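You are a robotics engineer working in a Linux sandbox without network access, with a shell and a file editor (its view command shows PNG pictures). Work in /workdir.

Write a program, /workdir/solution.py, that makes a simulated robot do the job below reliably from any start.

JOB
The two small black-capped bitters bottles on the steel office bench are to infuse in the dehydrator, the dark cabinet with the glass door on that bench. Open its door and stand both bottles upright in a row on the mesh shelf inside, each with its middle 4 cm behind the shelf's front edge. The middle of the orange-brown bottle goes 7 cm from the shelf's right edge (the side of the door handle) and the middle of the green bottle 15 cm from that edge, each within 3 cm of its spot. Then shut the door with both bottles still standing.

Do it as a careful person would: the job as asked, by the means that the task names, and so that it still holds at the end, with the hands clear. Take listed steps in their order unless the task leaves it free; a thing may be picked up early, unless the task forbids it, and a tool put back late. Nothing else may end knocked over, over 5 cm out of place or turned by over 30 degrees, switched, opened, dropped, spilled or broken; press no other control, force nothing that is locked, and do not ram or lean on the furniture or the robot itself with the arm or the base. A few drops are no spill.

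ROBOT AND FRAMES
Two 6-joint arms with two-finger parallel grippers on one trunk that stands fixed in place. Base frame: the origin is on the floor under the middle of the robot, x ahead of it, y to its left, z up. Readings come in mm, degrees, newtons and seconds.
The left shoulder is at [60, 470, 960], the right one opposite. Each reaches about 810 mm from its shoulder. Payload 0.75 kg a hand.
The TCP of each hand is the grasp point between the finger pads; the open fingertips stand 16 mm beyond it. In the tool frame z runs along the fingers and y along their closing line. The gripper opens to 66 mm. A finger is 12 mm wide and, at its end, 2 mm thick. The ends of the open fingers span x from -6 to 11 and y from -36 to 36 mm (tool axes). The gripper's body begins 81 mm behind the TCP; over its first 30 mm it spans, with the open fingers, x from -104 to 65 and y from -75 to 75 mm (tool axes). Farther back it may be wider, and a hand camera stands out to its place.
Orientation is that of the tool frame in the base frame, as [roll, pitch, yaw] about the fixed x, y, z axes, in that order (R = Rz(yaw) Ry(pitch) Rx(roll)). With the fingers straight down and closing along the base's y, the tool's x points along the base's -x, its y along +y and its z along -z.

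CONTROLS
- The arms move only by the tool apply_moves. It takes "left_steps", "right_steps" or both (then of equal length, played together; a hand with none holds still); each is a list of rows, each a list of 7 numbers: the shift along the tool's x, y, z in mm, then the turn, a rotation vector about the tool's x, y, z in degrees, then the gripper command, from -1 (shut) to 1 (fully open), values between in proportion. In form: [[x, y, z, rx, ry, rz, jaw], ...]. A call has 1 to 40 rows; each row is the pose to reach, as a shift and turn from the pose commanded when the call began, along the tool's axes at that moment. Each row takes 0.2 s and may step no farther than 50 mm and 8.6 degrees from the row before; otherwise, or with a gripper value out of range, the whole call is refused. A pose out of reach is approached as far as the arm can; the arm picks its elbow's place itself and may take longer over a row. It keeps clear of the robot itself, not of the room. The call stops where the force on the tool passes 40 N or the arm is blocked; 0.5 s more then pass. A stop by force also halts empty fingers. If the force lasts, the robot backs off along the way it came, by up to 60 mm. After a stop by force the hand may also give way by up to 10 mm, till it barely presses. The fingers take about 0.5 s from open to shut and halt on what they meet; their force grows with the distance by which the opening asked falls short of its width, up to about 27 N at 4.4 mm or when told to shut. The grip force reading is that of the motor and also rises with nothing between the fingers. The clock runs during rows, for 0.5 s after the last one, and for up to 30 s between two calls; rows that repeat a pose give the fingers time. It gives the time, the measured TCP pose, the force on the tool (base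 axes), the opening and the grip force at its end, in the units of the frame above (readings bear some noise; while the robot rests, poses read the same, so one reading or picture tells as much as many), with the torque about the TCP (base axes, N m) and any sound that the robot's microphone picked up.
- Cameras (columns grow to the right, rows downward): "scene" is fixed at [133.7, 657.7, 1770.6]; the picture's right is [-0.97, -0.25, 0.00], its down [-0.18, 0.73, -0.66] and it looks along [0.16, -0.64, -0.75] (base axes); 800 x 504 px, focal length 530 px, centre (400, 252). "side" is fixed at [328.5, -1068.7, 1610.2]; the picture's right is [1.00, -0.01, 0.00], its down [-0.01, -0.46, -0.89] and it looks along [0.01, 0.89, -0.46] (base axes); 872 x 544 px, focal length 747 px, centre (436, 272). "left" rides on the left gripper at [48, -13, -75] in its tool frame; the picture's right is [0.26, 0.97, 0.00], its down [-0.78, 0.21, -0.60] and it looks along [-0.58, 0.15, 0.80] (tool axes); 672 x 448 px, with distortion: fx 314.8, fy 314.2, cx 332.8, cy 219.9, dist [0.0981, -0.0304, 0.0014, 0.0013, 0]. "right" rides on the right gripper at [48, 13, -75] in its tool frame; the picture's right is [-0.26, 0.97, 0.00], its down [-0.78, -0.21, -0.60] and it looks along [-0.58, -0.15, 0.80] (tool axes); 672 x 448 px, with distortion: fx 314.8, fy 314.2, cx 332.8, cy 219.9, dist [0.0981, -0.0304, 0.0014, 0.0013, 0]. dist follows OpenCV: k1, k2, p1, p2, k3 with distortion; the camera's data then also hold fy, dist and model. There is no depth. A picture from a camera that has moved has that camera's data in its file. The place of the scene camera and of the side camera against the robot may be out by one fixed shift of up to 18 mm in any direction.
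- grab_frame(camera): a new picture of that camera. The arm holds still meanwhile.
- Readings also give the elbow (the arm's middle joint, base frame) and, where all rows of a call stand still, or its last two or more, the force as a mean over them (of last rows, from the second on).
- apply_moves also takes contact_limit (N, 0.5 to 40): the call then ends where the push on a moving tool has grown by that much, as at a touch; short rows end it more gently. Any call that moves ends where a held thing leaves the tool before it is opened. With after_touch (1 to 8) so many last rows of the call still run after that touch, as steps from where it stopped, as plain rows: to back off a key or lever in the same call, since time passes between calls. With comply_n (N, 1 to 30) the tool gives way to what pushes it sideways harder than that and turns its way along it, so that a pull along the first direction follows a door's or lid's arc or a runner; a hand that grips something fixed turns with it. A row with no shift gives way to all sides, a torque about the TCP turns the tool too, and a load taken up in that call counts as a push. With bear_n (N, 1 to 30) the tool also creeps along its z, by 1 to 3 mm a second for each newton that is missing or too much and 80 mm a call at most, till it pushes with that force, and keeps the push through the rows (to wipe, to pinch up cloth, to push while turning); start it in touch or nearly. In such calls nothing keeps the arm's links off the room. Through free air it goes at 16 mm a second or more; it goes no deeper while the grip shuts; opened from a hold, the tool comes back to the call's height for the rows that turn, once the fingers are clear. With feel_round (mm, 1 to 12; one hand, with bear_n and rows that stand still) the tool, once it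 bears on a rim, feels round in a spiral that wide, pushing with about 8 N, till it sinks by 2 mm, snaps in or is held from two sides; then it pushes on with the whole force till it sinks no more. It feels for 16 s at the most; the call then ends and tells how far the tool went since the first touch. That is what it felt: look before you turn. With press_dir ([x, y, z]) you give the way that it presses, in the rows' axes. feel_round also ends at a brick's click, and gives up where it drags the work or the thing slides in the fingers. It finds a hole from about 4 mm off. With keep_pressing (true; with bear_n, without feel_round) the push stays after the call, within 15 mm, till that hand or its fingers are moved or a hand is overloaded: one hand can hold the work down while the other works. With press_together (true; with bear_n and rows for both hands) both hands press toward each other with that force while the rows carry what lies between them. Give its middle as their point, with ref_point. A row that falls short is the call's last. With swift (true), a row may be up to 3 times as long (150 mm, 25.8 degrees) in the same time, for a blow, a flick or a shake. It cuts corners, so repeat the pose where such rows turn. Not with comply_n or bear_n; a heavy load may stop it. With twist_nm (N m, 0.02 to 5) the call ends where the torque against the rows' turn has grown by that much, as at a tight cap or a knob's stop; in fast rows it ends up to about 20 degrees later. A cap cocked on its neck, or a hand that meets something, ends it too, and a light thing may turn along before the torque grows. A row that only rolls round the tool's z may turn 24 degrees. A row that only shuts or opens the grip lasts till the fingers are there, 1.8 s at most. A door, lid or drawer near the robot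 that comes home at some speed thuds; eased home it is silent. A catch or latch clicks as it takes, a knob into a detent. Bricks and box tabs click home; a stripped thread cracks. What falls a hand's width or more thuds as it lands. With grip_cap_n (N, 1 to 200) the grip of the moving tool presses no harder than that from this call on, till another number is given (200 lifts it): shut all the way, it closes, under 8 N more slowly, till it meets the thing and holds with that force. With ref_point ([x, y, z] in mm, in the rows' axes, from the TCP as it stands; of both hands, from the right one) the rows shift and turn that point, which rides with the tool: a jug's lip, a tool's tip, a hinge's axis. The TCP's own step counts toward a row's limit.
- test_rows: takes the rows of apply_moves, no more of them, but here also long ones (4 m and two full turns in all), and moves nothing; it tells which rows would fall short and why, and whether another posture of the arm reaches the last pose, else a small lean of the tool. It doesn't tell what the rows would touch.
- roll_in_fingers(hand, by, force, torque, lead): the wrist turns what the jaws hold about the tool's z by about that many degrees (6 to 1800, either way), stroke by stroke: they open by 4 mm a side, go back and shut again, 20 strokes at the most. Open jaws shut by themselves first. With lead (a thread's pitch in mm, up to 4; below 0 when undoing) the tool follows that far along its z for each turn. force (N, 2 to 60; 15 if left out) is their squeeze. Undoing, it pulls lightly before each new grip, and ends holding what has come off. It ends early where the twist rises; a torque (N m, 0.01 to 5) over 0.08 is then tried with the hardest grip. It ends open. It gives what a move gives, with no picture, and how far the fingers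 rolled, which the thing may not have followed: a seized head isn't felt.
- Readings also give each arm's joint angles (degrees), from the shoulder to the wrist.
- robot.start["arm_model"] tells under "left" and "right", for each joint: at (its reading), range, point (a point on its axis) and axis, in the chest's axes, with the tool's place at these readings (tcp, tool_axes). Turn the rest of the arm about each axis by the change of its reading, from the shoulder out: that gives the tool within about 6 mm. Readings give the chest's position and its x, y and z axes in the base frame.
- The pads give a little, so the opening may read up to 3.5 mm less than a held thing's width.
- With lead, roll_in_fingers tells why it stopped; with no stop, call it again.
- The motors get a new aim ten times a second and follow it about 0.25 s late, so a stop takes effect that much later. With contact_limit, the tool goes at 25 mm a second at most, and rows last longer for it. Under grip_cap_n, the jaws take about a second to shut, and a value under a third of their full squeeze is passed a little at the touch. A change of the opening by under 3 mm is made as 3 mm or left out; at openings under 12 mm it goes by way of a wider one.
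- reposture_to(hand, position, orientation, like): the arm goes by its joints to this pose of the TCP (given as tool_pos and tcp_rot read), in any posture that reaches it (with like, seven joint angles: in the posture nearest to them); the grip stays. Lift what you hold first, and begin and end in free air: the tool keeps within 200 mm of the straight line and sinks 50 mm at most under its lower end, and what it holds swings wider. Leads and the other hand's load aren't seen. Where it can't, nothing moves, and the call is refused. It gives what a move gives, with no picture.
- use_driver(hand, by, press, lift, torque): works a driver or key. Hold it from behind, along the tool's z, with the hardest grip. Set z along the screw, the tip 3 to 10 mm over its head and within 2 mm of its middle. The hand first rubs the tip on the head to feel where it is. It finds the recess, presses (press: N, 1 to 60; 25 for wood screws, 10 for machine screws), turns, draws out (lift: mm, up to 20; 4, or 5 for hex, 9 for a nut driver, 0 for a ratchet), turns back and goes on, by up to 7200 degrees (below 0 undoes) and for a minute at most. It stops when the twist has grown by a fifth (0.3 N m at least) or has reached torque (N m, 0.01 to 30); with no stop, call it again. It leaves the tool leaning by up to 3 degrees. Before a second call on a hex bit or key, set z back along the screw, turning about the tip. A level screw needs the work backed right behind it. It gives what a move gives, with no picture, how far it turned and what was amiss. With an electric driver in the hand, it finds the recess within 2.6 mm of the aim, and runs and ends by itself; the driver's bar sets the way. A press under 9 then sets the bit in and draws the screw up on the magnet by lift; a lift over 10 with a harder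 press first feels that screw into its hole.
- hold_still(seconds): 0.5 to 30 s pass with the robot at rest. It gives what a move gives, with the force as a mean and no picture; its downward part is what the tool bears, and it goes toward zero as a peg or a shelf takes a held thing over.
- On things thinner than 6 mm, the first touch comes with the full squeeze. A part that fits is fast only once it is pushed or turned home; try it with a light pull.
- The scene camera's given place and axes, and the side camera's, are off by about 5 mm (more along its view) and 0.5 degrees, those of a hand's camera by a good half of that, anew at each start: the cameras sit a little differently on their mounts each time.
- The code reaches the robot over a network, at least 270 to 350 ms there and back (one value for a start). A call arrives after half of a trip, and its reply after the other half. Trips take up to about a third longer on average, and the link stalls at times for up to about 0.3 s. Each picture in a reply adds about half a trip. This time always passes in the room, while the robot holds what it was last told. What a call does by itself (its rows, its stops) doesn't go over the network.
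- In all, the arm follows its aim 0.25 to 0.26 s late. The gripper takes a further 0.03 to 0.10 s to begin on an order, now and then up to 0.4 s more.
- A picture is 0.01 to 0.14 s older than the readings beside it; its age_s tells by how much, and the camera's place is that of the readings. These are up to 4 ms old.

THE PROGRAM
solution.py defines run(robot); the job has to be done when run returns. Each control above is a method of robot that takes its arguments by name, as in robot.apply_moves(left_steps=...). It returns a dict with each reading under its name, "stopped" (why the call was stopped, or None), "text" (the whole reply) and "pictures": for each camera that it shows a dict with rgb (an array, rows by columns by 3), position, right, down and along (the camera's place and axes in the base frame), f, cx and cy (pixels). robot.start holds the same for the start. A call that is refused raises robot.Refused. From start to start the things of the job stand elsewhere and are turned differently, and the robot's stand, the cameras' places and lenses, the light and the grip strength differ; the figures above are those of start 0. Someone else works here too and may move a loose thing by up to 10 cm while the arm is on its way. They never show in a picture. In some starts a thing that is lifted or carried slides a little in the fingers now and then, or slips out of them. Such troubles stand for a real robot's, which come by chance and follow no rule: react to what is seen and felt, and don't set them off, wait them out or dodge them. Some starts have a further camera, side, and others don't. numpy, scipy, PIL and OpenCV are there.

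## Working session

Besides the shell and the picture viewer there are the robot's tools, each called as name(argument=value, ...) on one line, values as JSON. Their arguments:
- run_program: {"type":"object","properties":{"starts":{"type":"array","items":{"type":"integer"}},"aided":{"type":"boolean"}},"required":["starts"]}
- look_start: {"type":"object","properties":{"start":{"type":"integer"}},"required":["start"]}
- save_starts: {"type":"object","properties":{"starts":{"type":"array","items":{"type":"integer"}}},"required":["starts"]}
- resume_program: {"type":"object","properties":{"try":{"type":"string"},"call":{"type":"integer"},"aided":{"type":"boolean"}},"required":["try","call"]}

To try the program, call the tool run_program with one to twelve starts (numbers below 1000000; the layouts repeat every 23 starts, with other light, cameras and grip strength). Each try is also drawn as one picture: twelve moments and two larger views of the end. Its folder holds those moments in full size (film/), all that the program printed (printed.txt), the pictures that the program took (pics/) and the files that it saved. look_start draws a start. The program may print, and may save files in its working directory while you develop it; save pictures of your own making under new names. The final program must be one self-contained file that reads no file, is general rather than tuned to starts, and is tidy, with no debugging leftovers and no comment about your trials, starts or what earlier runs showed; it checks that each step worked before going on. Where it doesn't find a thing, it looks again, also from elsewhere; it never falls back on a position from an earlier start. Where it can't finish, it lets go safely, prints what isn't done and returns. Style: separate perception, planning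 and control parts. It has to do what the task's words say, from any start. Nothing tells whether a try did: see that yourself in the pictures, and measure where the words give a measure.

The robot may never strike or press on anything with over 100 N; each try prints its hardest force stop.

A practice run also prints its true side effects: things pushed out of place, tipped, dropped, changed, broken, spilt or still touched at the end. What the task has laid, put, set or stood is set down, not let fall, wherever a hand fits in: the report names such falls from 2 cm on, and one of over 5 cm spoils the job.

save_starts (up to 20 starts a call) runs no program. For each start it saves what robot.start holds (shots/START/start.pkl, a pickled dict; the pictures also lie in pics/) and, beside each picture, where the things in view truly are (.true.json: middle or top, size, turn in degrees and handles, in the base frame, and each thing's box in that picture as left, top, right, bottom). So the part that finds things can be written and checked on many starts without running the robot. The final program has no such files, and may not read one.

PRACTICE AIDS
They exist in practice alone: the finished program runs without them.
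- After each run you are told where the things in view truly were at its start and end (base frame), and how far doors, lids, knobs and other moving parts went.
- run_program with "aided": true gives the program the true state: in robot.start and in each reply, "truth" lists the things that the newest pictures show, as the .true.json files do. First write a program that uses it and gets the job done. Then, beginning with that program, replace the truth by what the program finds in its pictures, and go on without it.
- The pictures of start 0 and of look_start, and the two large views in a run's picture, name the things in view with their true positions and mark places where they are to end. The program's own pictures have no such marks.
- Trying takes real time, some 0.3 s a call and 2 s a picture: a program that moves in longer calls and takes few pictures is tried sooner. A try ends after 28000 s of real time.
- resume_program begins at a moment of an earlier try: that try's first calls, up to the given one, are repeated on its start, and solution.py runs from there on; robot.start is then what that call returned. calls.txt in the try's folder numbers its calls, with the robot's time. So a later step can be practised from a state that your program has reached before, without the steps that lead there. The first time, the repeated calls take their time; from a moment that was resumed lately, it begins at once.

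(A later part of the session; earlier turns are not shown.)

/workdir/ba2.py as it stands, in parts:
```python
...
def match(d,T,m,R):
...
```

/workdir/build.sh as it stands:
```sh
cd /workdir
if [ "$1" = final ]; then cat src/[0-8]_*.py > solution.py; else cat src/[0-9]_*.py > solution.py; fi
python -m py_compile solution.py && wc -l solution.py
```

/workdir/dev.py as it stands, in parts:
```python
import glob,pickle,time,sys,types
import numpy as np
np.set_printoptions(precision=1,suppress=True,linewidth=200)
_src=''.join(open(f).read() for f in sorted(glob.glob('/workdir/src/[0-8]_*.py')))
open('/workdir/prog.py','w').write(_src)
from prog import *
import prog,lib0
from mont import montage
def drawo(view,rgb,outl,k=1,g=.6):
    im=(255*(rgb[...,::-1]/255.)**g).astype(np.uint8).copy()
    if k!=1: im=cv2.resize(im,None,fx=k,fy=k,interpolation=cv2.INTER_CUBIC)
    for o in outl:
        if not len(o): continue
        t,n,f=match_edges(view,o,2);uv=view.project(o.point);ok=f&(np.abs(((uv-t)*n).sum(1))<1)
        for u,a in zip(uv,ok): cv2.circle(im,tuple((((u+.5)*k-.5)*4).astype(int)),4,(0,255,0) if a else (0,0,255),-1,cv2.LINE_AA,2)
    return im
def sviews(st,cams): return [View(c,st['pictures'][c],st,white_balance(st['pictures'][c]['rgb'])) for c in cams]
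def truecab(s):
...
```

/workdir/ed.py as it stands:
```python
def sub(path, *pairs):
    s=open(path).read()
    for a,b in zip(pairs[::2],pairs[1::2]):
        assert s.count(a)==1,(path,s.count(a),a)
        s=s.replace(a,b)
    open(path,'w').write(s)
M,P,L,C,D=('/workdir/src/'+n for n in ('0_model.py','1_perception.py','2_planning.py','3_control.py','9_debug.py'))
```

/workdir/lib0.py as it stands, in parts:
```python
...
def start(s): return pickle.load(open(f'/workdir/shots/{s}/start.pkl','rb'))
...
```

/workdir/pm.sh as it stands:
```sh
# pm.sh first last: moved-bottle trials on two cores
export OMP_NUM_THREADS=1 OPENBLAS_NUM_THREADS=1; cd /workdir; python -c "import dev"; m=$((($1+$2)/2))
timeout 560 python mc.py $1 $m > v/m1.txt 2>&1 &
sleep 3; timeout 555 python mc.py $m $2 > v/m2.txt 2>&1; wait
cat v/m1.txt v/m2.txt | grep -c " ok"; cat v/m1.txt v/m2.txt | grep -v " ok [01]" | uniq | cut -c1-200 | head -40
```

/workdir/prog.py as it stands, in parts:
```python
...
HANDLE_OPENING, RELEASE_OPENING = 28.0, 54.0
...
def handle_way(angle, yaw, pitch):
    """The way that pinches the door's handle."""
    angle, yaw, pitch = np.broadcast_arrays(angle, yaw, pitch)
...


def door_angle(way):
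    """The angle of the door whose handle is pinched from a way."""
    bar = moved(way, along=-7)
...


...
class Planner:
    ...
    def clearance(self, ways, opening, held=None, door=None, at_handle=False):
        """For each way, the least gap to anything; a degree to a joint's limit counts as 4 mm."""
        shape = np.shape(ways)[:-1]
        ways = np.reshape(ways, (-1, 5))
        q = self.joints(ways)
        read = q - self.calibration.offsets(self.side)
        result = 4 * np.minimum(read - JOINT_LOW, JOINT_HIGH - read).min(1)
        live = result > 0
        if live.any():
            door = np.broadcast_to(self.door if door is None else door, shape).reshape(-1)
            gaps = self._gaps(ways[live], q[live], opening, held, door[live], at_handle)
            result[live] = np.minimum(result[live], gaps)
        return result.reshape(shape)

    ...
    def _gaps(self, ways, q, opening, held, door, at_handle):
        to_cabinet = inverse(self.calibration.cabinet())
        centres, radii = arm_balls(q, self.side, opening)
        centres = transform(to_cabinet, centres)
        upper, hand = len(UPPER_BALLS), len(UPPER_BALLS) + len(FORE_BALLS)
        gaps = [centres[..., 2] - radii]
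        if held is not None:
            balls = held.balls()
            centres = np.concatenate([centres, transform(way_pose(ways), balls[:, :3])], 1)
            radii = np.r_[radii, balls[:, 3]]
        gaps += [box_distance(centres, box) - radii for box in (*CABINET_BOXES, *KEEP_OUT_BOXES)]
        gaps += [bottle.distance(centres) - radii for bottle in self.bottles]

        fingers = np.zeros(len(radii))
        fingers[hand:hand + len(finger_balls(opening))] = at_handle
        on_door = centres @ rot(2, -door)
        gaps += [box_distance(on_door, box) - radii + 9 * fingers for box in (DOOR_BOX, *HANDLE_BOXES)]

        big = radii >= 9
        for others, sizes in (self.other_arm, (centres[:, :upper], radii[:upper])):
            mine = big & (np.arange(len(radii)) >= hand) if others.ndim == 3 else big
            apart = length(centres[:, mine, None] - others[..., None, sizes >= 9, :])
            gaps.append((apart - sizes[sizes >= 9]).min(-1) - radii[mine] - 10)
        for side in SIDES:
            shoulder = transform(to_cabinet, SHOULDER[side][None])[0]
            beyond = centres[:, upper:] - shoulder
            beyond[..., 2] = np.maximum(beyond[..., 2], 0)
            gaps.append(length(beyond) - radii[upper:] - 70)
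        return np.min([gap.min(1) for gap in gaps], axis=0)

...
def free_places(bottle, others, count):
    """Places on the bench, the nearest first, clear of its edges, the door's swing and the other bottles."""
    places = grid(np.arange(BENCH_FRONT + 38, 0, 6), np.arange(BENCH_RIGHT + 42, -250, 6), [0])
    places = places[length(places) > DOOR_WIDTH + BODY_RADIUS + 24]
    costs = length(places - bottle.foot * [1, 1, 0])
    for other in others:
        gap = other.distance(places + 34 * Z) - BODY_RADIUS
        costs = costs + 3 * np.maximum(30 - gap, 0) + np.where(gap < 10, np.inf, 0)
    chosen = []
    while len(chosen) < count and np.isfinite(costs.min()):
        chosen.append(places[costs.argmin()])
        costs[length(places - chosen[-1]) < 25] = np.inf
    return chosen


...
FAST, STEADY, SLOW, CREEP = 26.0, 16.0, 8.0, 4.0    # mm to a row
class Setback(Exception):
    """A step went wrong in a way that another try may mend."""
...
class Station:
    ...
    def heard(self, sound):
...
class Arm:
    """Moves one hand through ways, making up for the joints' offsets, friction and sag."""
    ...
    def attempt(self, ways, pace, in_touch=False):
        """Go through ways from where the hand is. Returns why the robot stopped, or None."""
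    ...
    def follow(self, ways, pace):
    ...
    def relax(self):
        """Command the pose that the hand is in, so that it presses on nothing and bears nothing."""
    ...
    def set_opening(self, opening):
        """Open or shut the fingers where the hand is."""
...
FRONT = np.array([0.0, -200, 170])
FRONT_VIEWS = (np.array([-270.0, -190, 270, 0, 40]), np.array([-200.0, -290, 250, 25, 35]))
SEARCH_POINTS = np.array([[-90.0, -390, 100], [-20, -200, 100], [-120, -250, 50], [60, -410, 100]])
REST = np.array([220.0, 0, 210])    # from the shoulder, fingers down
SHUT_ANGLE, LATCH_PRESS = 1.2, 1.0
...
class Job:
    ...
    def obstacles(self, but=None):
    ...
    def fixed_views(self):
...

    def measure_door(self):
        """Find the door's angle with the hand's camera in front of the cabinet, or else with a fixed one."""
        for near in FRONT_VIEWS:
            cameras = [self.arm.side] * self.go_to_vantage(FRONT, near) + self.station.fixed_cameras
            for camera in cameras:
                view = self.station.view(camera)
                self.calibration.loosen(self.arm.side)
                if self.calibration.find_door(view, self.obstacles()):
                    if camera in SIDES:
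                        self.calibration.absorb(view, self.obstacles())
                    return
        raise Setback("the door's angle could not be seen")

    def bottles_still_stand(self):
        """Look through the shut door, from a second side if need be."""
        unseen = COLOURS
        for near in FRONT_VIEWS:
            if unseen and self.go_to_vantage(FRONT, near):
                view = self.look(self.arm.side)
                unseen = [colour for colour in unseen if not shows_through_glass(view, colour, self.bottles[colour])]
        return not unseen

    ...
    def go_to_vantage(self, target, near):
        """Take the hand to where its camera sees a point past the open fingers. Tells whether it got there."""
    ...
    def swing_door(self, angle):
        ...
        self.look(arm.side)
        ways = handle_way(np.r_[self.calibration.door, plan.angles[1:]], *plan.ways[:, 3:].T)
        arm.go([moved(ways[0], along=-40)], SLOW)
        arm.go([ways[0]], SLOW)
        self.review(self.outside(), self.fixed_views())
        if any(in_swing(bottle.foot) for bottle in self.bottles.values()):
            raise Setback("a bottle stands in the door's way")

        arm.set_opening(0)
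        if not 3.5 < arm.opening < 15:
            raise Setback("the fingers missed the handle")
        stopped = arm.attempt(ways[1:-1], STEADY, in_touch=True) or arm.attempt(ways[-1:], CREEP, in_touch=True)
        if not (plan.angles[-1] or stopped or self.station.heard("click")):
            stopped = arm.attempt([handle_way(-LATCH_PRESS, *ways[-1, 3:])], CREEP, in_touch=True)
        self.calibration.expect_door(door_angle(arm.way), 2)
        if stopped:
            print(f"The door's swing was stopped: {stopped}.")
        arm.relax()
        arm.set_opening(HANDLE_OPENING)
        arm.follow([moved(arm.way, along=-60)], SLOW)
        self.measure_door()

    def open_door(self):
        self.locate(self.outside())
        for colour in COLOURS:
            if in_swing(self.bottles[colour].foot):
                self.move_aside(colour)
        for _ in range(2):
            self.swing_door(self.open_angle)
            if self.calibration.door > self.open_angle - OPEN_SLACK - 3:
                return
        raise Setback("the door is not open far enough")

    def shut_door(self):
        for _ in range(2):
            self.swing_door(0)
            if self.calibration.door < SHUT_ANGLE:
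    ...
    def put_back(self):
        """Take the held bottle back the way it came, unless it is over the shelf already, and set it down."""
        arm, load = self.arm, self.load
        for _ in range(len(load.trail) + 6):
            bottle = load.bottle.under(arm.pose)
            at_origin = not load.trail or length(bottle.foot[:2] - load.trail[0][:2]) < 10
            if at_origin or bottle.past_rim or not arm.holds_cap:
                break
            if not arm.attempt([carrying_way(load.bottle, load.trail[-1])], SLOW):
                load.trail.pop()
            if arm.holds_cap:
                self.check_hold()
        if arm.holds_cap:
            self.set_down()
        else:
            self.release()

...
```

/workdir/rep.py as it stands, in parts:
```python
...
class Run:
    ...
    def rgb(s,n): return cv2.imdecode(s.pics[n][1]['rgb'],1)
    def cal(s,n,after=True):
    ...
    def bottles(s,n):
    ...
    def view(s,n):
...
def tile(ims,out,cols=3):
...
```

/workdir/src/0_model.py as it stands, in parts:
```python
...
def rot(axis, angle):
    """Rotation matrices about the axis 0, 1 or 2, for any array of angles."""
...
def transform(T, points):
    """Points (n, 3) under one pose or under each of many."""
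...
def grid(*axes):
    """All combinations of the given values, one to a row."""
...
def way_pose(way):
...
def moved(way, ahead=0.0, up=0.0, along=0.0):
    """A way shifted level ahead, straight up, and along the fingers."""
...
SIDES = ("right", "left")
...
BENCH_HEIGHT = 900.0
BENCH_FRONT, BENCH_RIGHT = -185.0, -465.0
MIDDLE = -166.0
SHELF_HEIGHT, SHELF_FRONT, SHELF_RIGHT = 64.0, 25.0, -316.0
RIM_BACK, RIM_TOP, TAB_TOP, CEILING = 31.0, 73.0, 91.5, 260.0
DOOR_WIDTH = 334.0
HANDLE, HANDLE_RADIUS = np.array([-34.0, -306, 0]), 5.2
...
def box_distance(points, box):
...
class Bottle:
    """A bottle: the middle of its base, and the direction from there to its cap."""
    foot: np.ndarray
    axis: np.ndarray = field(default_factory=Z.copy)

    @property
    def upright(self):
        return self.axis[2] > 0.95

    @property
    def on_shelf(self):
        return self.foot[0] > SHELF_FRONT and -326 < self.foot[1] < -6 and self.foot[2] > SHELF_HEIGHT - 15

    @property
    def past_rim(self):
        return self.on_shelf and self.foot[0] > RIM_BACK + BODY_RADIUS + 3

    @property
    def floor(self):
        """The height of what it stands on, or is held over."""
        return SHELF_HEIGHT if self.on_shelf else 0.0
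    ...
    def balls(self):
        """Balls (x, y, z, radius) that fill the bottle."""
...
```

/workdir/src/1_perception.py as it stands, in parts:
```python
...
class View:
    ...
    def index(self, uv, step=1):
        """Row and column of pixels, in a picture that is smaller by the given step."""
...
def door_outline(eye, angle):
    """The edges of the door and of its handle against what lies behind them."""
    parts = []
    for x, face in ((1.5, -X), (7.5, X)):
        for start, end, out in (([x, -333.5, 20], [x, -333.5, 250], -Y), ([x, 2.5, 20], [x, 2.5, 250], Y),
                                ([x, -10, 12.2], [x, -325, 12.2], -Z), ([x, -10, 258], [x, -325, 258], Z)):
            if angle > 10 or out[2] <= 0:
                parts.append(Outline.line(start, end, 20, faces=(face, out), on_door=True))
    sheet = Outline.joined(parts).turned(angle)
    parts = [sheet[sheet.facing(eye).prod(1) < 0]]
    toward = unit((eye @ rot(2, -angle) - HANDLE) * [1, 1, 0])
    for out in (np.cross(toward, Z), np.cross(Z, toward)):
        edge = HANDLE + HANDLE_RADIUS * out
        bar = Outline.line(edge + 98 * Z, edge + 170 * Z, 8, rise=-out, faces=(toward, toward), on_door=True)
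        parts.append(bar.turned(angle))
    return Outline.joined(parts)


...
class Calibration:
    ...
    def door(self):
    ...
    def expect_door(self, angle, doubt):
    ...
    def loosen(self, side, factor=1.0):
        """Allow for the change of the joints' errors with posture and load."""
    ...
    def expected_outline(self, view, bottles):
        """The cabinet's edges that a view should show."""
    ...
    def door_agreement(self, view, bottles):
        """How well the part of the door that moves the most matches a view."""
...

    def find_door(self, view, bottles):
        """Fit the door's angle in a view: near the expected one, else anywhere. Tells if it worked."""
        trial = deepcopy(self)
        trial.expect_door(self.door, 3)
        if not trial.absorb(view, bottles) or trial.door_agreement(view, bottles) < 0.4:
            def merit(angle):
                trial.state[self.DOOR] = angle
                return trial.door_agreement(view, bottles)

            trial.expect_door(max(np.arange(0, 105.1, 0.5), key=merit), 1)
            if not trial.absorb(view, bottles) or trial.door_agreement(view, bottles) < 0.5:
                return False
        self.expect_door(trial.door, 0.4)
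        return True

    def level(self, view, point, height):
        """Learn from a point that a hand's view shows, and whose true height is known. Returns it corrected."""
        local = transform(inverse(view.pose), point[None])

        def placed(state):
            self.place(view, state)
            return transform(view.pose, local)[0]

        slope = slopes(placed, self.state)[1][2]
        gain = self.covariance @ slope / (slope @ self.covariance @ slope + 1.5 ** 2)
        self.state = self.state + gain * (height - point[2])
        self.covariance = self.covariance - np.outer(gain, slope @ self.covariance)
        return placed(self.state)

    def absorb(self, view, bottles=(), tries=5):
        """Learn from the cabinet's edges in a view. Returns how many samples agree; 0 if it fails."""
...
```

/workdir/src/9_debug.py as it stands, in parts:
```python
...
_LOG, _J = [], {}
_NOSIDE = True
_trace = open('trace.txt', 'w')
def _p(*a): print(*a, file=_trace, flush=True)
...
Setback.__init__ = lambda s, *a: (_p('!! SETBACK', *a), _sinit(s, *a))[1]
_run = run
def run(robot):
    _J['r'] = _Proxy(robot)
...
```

```bash
cd /workdir; python - <<'E'
import re,glob
import numpy as np
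out=[]
for d in sorted(glob.glob('runs/01[0-3]_start*')):
    xs=[];ys=[]
    for l in open(d+'/trace.txt'):
        m=re.match(r'BRING \[(.*?)\]',l)
        if m:
            v=[float(a) for a in m[1].split()];xs.append(v[0]);ys.append(v[1])
    out.append((round(min(xs)),round(min(ys)),int(d.split('start')[1])%23))
print(sorted(out)[:16]);print(sorted(out,key=lambda o:o[1])[:6])
E
cat > t31.py <<'E'
from rep import *
import glob,re
for d in sorted(glob.glob('runs/'+sys.argv[1]+'_start*')):
    r=Run(d[5:]); L=open(d+'/trace.txt').read().split('\n'); res=[]
    for i,l in enumerate(L):
        if l!='MEASURE_DOOR': continue
        ns=[]
        for m in L[i+1:]:
            if re.match(r'[A-Z]',m): break
            k=re.match(r'\s+#(\d+) see (\w+) (\d+)/\d+ door (\S+)',m)
            if k and int(k[1]) not in [a for a,_ in ns]: ns.append((int(k[1]),float(k[4])))
        later=min([n for n in r.abs if n>ns[-1][0]],default=ns[-1][0])
        true=r.cal(later).door
        for n,_ in ns[:2]:
            c=r.cal(later); c.expect_door(true,1); v=r.view(n); B=list(r.bottles(n).values())
            ok=c.absorb(v,B); a=c.door_agreement(v,B); t=c.door
            angs=np.arange(0,105.1,1.0); sc=[]
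            for g in angs:
                c.state[4]=g; sc.append(c.door_agreement(v,B))
            sc=np.array(sc); sc[np.abs(angs-t)<6]=0
            res.append(f"{v.camera[:2]} {t:.0f}:{a:.2f} / {angs[sc.argmax()]:.0f}:{sc.max():.2f}")
    print(d[5:],' | '.join(res),flush=True)
E
python -c "import dev"; export OMP_NUM_THREADS=1; (python t31.py 012 > v/a.txt 2>&1 &) ; sleep 2; python t31.py 013; sleep 5; cat v/a.txt
```

```text
[(-178, -386, 21), (-172, -418, 4), (-172, -418, 4), (-171, -417, 4), (-171, -373, 19), (-165, -384, 9), (-164, -415, 7), (-162, -420, 3), (-161, -393, 6), (-161, -393, 13), (-161, -390, 0), (-160, -378, 0), (-159, -393, 6), (-159, -393, 6), (-159, -393, 13), (-159, -388, 17)]
[(-139, -425, 5), (-139, -424, 5), (-136, -424, 5), (-162, -420, 3), (-152, -418, 3), (-151, -418, 3)]
013_start3013 ri 70:0.04 / 0:0.41 | sc 71:0.58 / 56:0.38 | ri 0:0.74 / 27:0.27 | ri 0:0.74 / 46:0.34
013_start3014 ri 70:0.00 / 0:0.24 | sc 70:0.69 / 37:0.27 | ri 0:0.82 / 11:0.27 | ri 0:0.82 / 11:0.28
013_start3015 ri 70:0.00 / 1:0.26 | sc 70:0.67 / 57:0.28 | ri 0:0.76 / 11:0.24 | ri 0:0.76 / 11:0.23
013_start3016 ri 67:0.36 / 0:0.41 | sc 68:0.23 / 1:0.32 | ri 0:0.80 / 47:0.37 | ri 0:0.81 / 46:0.30
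013_start3017 ri 67:0.10 / 1:0.30 | sc 67:0.48 / 4:0.38 | ri 0:0.81 / 57:0.23 | ri 0:0.83 / 11:0.26
013_start3018 ri 68:0.30 / 0:0.40 | sc 69:0.46 / 0:0.31 | ri 0:0.71 / 47:0.40 | ri 0:0.70 / 18:0.28
013_start3019 ri 47:0.27 / 7:0.25 | sc 49:0.69 / 28:0.29 | le 65:0.33 / 2:0.32 | sc 66:0.80 / 1:0.25 | sc 24:0.66 / 11:0.38 | ri -0:0.70 / 18:0.42 | ri -0:0.68 / 20:0.38
013_start3020 ri 69:0.00 / 1:0.27 | sc 69:0.63 / 0:0.31 | ri 0:0.79 / 11:0.29 | ri 0:0.79 / 11:0.26
013_start3021 ri 69:0.00 / 0:0.29 | sc 69:0.63 / 57:0.24 | ri 0:0.82 / 11:0.24 | ri 0:0.81 / 47:0.24
013_start3022 ri 68:0.35 / 0:0.38 | sc 69:0.11 / 2:0.30 | ri 0:0.70 / 36:0.25 | ri 0:0.69 / 35:0.23
013_start3023 ri 69:0.16 / 1:0.29 | sc 70:0.61 / 5:0.34 | ri 0:0.81 / 51:0.22 | ri 0:0.82 / 21:0.20
013_start3026 le 100:0.32 / 1:0.22 | sc 101:0.63 / 0:0.32 | sc 0:0.74 / 25:0.28 | le 0:0.78 / 24:0.20
012_start2001 ri 68:0.42 / 0:0.40 | ri -0:0.78 / 46:0.44 | ri 0:0.78 / 46:0.53
012_start2002 ri 69:0.00 / 0:0.30 | sc 69:0.70 / 40:0.31 | ri 0:0.82 / 11:0.28 | ri 0:0.81 / 11:0.25
012_start2003 ri 68:0.00 / 0:0.32 | sc 68:0.42 / 75:0.22 | ri 0:0.81 / 11:0.19 | ri 0:0.80 / 56:0.22
012_start2004 ri 68:0.34 / 0:0.37 | sc 69:0.73 / 0:0.30 | ri 0:0.75 / 39:0.30 | ri -0:0.78 / 46:0.31
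012_start2005 ri 68:0.11 / 0:0.30 | sc 69:0.69 / 56:0.24 | ri 0:0.79 / 19:0.23 | ri 0:0.80 / 11:0.25
012_start2006 ri 64:0.39 / 0:0.35 | sc 65:0.62 / 49:0.23 | ri 0:0.77 / 43:0.30 | ri 0:0.77 / 46:0.47
012_start2007 ri 49:0.27 / 7:0.26 | sc 49:0.73 / 32:0.31 | le 65:0.31 / 2:0.33 | sc 65:0.71 / 9:0.31 | sc 23:0.55 / 9:0.29 | ri -0:0.70 / 20:0.34 | ri -0:0.68 / 29:0.39
012_start2008 ri 69:0.00 / 0:0.30 | sc 69:0.67 / 37:0.31 | ri 0:0.76 / 11:0.24 | ri 0:0.78 / 46:0.25
012_start2009 ri 69:0.19 / 0:0.29 | sc 69:0.70 / 56:0.29 | ri 0:0.82 / 11:0.26 | ri 0:0.81 / 11:0.26
012_start2010 ri 69:0.25 / 0:0.41 | sc 69:0.74 / 1:0.20 | ri 0:0.76 / 46:0.38 | ri 0:0.77 / 20:0.29
012_start2011 ri 70:0.00 / 0:0.28 | sc 70:0.59 / 5:0.37 | ri -0:0.79 / 11:0.25 | ri -0:0.77 / 11:0.24
012_start2014 le 100:0.27 / 1:0.21 | sc 101:0.65 / 0:0.33 | le 0:0.74 / 16:0.24 | le 0:0.76 / 47:0.24
```

```bash
cd /workdir; for s in 3016 3022; do grep -A12 -m1 MEASURE_DOOR runs/013_start$s/trace.txt | grep -v miss | cut -c1-150; done; python - <<'E'
from rep import *
import re
ims=[]
for s in (3016,3022):
    r=Run(f'013_start{s}'); L=open(f'runs/013_start{s}/trace.txt').read().split('MEASURE_DOOR')[1].split('LOCATE')[0]
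    ns=sorted({int(a) for a in re.findall(r'#(\d+) see',L)})
    for n in ns[:3]:
        c=r.cal(ns[-1]); v=r.view(n); B=list(r.bottles(n).values()); c.expect_door(c.door,1); c.absorb(v,B)
        o=c.expected_outline(v,B); o=o[o.on_door]
        print(s,n,v.camera,c.door,c.door_agreement(v,B))
        im=drawo(v,r.rgb(n),[o])
        if v.camera in SIDES: im=np.ascontiguousarray(im[::-1,::-1])
        ims.append(cv2.resize(im,(600,400),interpolation=cv2.INTER_AREA))
tile(ims,'v/d.png',3)
E
```

```text
MEASURE_DOOR
  #20 t=64 r n=21 way [-268.7 -246.5  291.3   10.5   34.9] lag [-0.53, -1.86, -0.19, -0.07, 0.31, -0.04] trim [-0.1  0.9  0.5  0.1 -0.2  0.2] F [2.3, 
  #21 jaw 66 -> 66.1 way [-268.7 -247.9  290.4   10.2   35.1]  
  #22 see right 147/186 door 66.9 [ 0.9 -0.2  0.6] [-0.  -0.1  0.1 -1.7  0.5 -0.8]
  #22 see right 79/122 door -0.3 [0. 0. 0.] [-0.  -0.1  0.1 -1.7  0.5 -0.8]
  #23 see scene 263/374 door 68.6
  #23 see scene 175/289 door 1.0
  #24 t=71 r n=6 way [-196.7 -274.4  250.5   19.4   35.2] lag [0.05, -2.11, -0.11, -0.13, -0.5, -0.33] trim [-0.3  1.1  0.4  0.1 -0.1  0.1] F [4.9, 14
  #25 see right 151/188 door 69.1 [0.4 0.  0.3] [ 0.  -0.1  0.  -1.6  0.6 -0.8]
  #25 see right 66/113 door 0.2 [ 0.1 -0.   0. ] [ 0.  -0.1  0.  -1.6  0.6 -0.8]
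  #26 see scene 281/391 door 68.2
MEASURE_DOOR
  #21 t=66 r n=23 way [-268.1 -245.6  290.5   10.2   34.9] lag [-0.54, -2.36, 0.27, 0.18, -0.18, 0.1] trim [-0.1  0.9  0.4  0.1 -0.1  0. ] F [2.7, 14.
  #22 jaw 66 -> 65.9 way [-267.6 -246.8  290.5    9.8   35. ]  
  #23 see right 135/188 door 68.3 [-0.6  0.5 -0.3] [ 0.1  0.1  0.1 -0.6 -2.4 -2.5]
  #23 see right 71/121 door -0.3 [ 0.  0. -0.] [ 0.1  0.1  0.1 -0.6 -2.4 -2.5]
  #24 see scene 245/363 door 69.5
  #24 see scene 167/285 door 1.9
  #25 t=74 r n=6 way [-197.3 -274.3  250.5   19.7   35.2] lag [0.13, -1.95, -0.28, -0.47, -0.13, -0.19] trim [-0.3  0.8  0.5  0.2 -0.3  0.1] F [4.7, 1
  #26 see right 135/189 door 69.5 [-0.2 -0.2 -0.2] [ 0.1  0.   0.2 -0.6 -2.3 -2.5]
  #26 see right 55/103 door 22.5 [ 0.1  0.  -0.1] [ 0.1  0.   0.2 -0.6 -2.3 -2.5]
  #27 see scene 242/363 door 68.9
3016 22 right 67.25760036856433 0.3550818797069668
3016 23 scene 68.24997907023533 0.2269295631928425
3016 25 right 68.22180884373743 0.0
3022 23 right 68.35017635522098 0.36296377429533805
3022 24 scene 68.9779224465101 0.1111111111111111
3022 26 right 68.88499840588504 0.0
```

View /workdir/v/d.png

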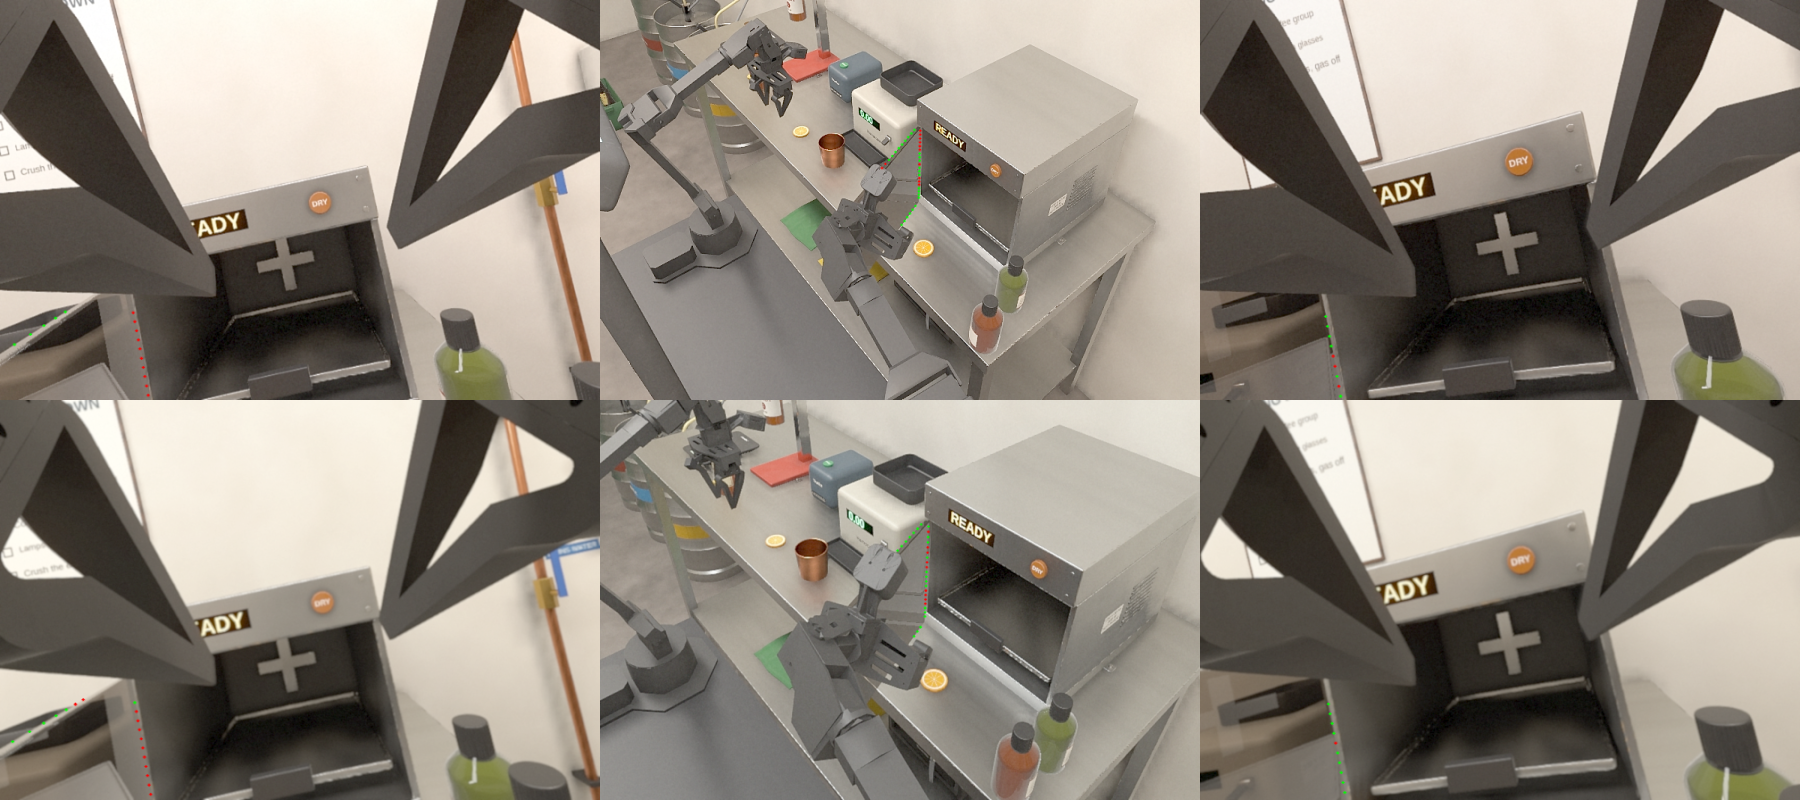

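```bash
cd /workdir; cp -r src v/src_before_ctx6; python - <<'E'
from ed import *
s=open(P).read()
a=s.index('    def find_door(self, view, bottles):'); b=s.index('    def level(self, view, point, height):')
s=s[:a]+'''    def likeliest_door(self, views, bottles):
        """The door's angle that some placed views bear out best."""
        trial = deepcopy(self)

        def merit(angle):
            trial.state[self.DOOR] = angle
            return sum(trial.door_agreement(view, bottles) ** 2 for view in views)

        return max(np.arange(0, 105.1, 0.5), key=merit)

    def confirm_door(self, view, angle, bottles):
        """Fit the door's angle in a view from a guess, and adopt it if the view bears it out. Tells if it does."""
        trial = deepcopy(self)
        trial.expect_door(angle, 3)
        enough = 0.55 if angle < AJAR_ANGLE else 0.42       # the cabinet's own edges resemble the shut door's
        if not trial.absorb(view, bottles) or trial.door_agreement(view, bottles) < enough:
            return False
        if view.camera in SIDES:
            self.state, self.covariance = trial.state, trial.covariance
        self.expect_door(trial.door, 0.4)
        return True

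'''+s[b:]
open(P,'w').write(s)
sub(P,'if angle > 10 or out[2] <= 0:','if angle > AJAR_ANGLE or out[2] <= 0:')
sub(M,'DOOR_WIDTH = 334.0','DOOR_WIDTH, AJAR_ANGLE = 334.0, 10.0',
'''BENCH_FRONT, BENCH_RIGHT = -185.0, -465.0
''','''BENCH_FRONT, BENCH_RIGHT = -185.0, -465.0
STANDING_ROOM = np.array([[BENCH_FRONT + 38, BENCH_RIGHT + 42], [0, -240]])     # corners, for a bottle's middle
''','''    @property
    def floor(self):
''','''    @property
    def near_standing_room(self):
        """Whether it stands on the part of the bench where it may be left, or hangs just over it."""
        return self.foot[2] < 30 and box_distance(self.foot[:2], STANDING_ROOM) <= 0

    @property
    def floor(self):
''')
sub(L,'''            radii = np.r_[radii, balls[:, 3]]
''','''            radii = np.r_[radii, balls[:, 3]]
            gaps.append(transform(way_pose(ways), held.foot[None])[:, 0, :2] - [BENCH_FRONT, BENCH_RIGHT])
''','''        """For each way, the least gap to anything; a degree to a joint's limit counts as 4 mm."""
''','''        """For each way, the least gap to anything.

        A degree to a joint's limit counts as 4 mm, and a held bottle's middle has to stay over the bench.
        """
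''','''    places = grid(np.arange(BENCH_FRONT + 38, 0, 6), np.arange(BENCH_RIGHT + 42, -250, 6), [0])
''','''    places = grid(*(np.arange(low, high, 6) for low, high in STANDING_ROOM.T), [0])
''')
s=open(C).read()
a=s.index('    def measure_door(self):'); b=s.index('    def bottles_still_stand(self):')
s=s[:a]+'''    def measure_door(self, expected):
        """Find the door's angle: near the expected one in any view, or else where all the views agree best."""
        calibration, views = self.calibration, []
        calibration.expect_door(expected, 2)
        for near in FRONT_VIEWS if expected < AJAR_ANGLE else (DOOR_VIEW, *FRONT_VIEWS):
            arrived = self.go_to_vantage(rot(2, -expected / 2) @ FRONT, near)
            calibration.loosen(self.arm.side)
            for camera in [self.arm.side] * arrived + self.station.fixed_cameras:
                views.append(self.station.view(camera))
                if calibration.confirm_door(views[-1], expected, self.obstacles()):
                    return
        angle = calibration.likeliest_door(views, self.obstacles())
        if not any(calibration.confirm_door(view, angle, self.obstacles()) for view in views):
            raise Setback("the door's angle could not be seen")

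'''+s[b:]
a=s.index('''        arm.set_opening(0)
        if not 3.5 < arm.opening < 15:'''); b=s.index('    def open_door(self):')
s=s[:a]+'''        arm.set_opening(0)
        if arm.holds_handle:
            self.lead_door(ways, shutting=not plan.angles[-1])
        self.leave_handle()

    def lead_door(self, ways, shutting):
        """Move the held handle through ways, the last bit slowly, and press a door that does not click home."""
        arm = self.arm
        stopped = arm.attempt(ways[1:-1], STEADY, in_touch=True) or arm.attempt(ways[-1:], CREEP, in_touch=True)
        if shutting and not (stopped or self.station.heard("click")):
            stopped = arm.attempt([handle_way(-LATCH_PRESS, *ways[-1, 3:])], CREEP, in_touch=True)
        if stopped:
            print(f"The door's swing was stopped: {stopped}.")

    def leave_handle(self):
        """Let go of the handle, draw back from it, and measure the door."""
        arm = self.arm
        held, angle = arm.holds_handle, door_angle(arm.way)
        self.calibration.expect_door(angle, 2)
        arm.relax()
        arm.set_opening(HANDLE_OPENING)
        arm.follow([moved(arm.way, along=-60)], SLOW)
        if not held:
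            print("The fingers have missed or lost the handle.")
            angle = self.calibration.likeliest_door(list(self.fixed_views()), self.obstacles())
        self.measure_door(angle)

'''+s[b:]
open(C,'w').write(s)
sub(C,'''    @property
    def pose(self):
''','''    @property
    def holds_handle(self):
        return self.shut and 3.5 < self.opening < 15

    @property
    def pose(self):
''','''SEARCH_POINTS =''','''DOOR_VIEW = np.array([-290.0, -370, 270, 50, 40])
SEARCH_POINTS =''',
'''        """Take the held bottle back the way it came, unless it is over the shelf already, and set it down."""
''','''        """Take the held bottle back the way it came, as far as a place where it can stand, and set it down."""
''','''            if at_origin or bottle.past_rim or not arm.holds_cap:
''','''            if at_origin or bottle.past_rim or bottle.near_standing_room or not arm.holds_cap:
''')
E
sh build.sh; grep -n "find_door\|measure_door" fake.py mc.py; cat pf.sh; sed -n 1,200p fake.py | grep -n "def \|prog\." 
```

```text
2128 solution.py
fake.py:46:    Calibration.find_door=fd
# run fake.py on two cores: pf.sh "6 0" "13 3"
export OMP_NUM_THREADS=1 OPENBLAS_NUM_THREADS=1
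cd /workdir; python -c "import dev"; python fake.py $1 > v/f1.txt 2>&1 &
sleep 3; python fake.py $2 > v/f2.txt 2>&1; wait; cat v/f1.txt v/f2.txt | sed 's/Done: both.*//' | tail -60 | cut -c1-220
6:    def __init__(s,st,cab,B):
8:    def grab_frame(s,camera): return {'pictures':s.start['pictures']}
9:    def apply_moves(s,**kw):
37:def play(st,cab,B,verbose=False):
38:    prog.joint_lag=lambda q,s,l:(0*q,0*q)
41:        def __init__(s,camera,*a): s.camera=camera;s.support=100
42:    prog.View=V;prog.find_cabinet=lambda v:[cab]
44:    prog.white_balance=lambda r:1;Calibration.level=lambda c,v,p,h:p
45:    def fd(c,v,b): c.expect_door(F.door,.4);return True
47:    prog.find_bottle=lambda v,c,*a,**k:deepcopy(F.B[c])
48:    prog.track_standing=lambda v,c,*a,**k:deepcopy(F.B[c])
49:    prog.track_held=lambda v,c,*a,**k:deepcopy(F.B[c])
50:    prog.shows_through_glass=lambda *a:True
56:            def w(self,*a,_n=n,**k):
61:    prog.Job=J;t0=time.time()
62:    try: prog.run(F)
63:    finally: prog.Job=Job
65:def layout(s):
```

```bash
cd /workdir; sed -i 's/    def fd(c,v,b): c.expect_door/    def fd(c,v,a,b): c.expect_door/; s/Calibration.find_door=fd/Calibration.confirm_door=fd/' fake.py; sh pf.sh "6 0 21" "13 3 4"; sh pm.sh 200 232
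```

```text
== 6 
    move_:ora:r pick_:ora:r move_:gre:r pick_:gre:r swing:65:r>50 swing:65:l>65 pick_:ora:r pick_:gre:r swing:0:l>20 swing:0:r>0 | cpu 25 clock 289 calls 121 door 0.0 [[74.0, -253.0, 64.0], [74.0, -164.0, 64.0]]
== 0 
    swing:70:r>70 pick_:ora:r pick_:gre:r swing:0:r>0 | cpu 20 clock 167 calls 69 door 0.0 [[74.0, -253.0, 64.0], [74.0, -164.0, 64.0]]
== 21 
    swing:70:r>70 pick_:ora:r pick_:gre:r swing:0:r>0 | cpu 21 clock 166 calls 70 door 0.0 [[74.0, -253.0, 64.0], [74.0, -164.0, 64.0]]
== 13 
    move_:gre:r pick_:gre:r swing:100:l>100 pick_:ora:l pick_:gre:l swing:0:l>0 | cpu 17 clock 231 calls 88 door 0.0 [[74.0, -253.0, 64.0], [74.0, -164.0, 64.0]]
== 3 
    swing:65:r>65 pick_:ora:r pick_:gre:r swing:0:r>0 | cpu 17 clock 169 calls 70 door 0.0 [[74.0, -253.0, 64.0], [74.0, -164.0, 64.0]]
== 4 
    swing:70:r>70 pick_:ora:r pick_:gre:r swing:0:r>0 | cpu 22 clock 167 calls 69 door 0.0 [[74.0, -253.0, 64.0], [74.0, -164.0, 64.0]]
32
```

```bash
cd /workdir; python - <<'E'
from ed import *
sub(D,"_NOSIDE = True","_NOSIDE, _FAULTS = True, True",
"_run = run\n","""if _FAULTS:
    _F = {}
    _lead, _go, _next = Job.lead_door, Arm.go, Job.shelve_next
    def _fgo(arm, ways, pace):
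        if abs(arm.opening - HANDLE_OPENING) < 2 and not arm.shut:
            _F['go'] = _F.get('go', 0) + 1
            if _F['go'] == 2 and int(abs(arm.station.robot.start['left_tool_pos'][0]) * 10) % 2:
                _p('FAULT short of the handle'); ways = [moved(ways[0], along=-28)]
        return _go(arm, ways, pace)
    def _flead(job, ways, shutting):
        if not shutting and not _F.get('lost') and _F['go'] == 2:
            _F['lost'] = 1; _p('FAULT handle lost'); k = len(ways) // 2; arm = job.arm
            arm.attempt(ways[1:k], STEADY, in_touch=True); arm.relax(); arm.set_opening(HANDLE_OPENING)
            arm.attempt([moved(ways[k - 1], along=-35)], SLOW); arm.set_opening(0); ways = ways[k - 1:]
            ways[:3] = moved(ways[:3], along=-25)
        return _lead(job, ways, shutting)
    def _fnext(job, waiting):
        c = waiting[0]
        if c not in _F and not job.bottles[c].on_shelf:
            _F[c] = 1; job.bottles[c] = Bottle(job.bottles[c].foot + ([40, 70, 0] if c == 'orange' else [-45, 75, 0])); _p('FAULT belief', c, job.bottles[c].foot)
        return _next(job, waiting)
    Job.lead_door, Arm.go, Job.shelve_next = _flead, _fgo, _fnext
_run = run
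""")
E
sh build.sh
```

```text
2150 solution.py
```

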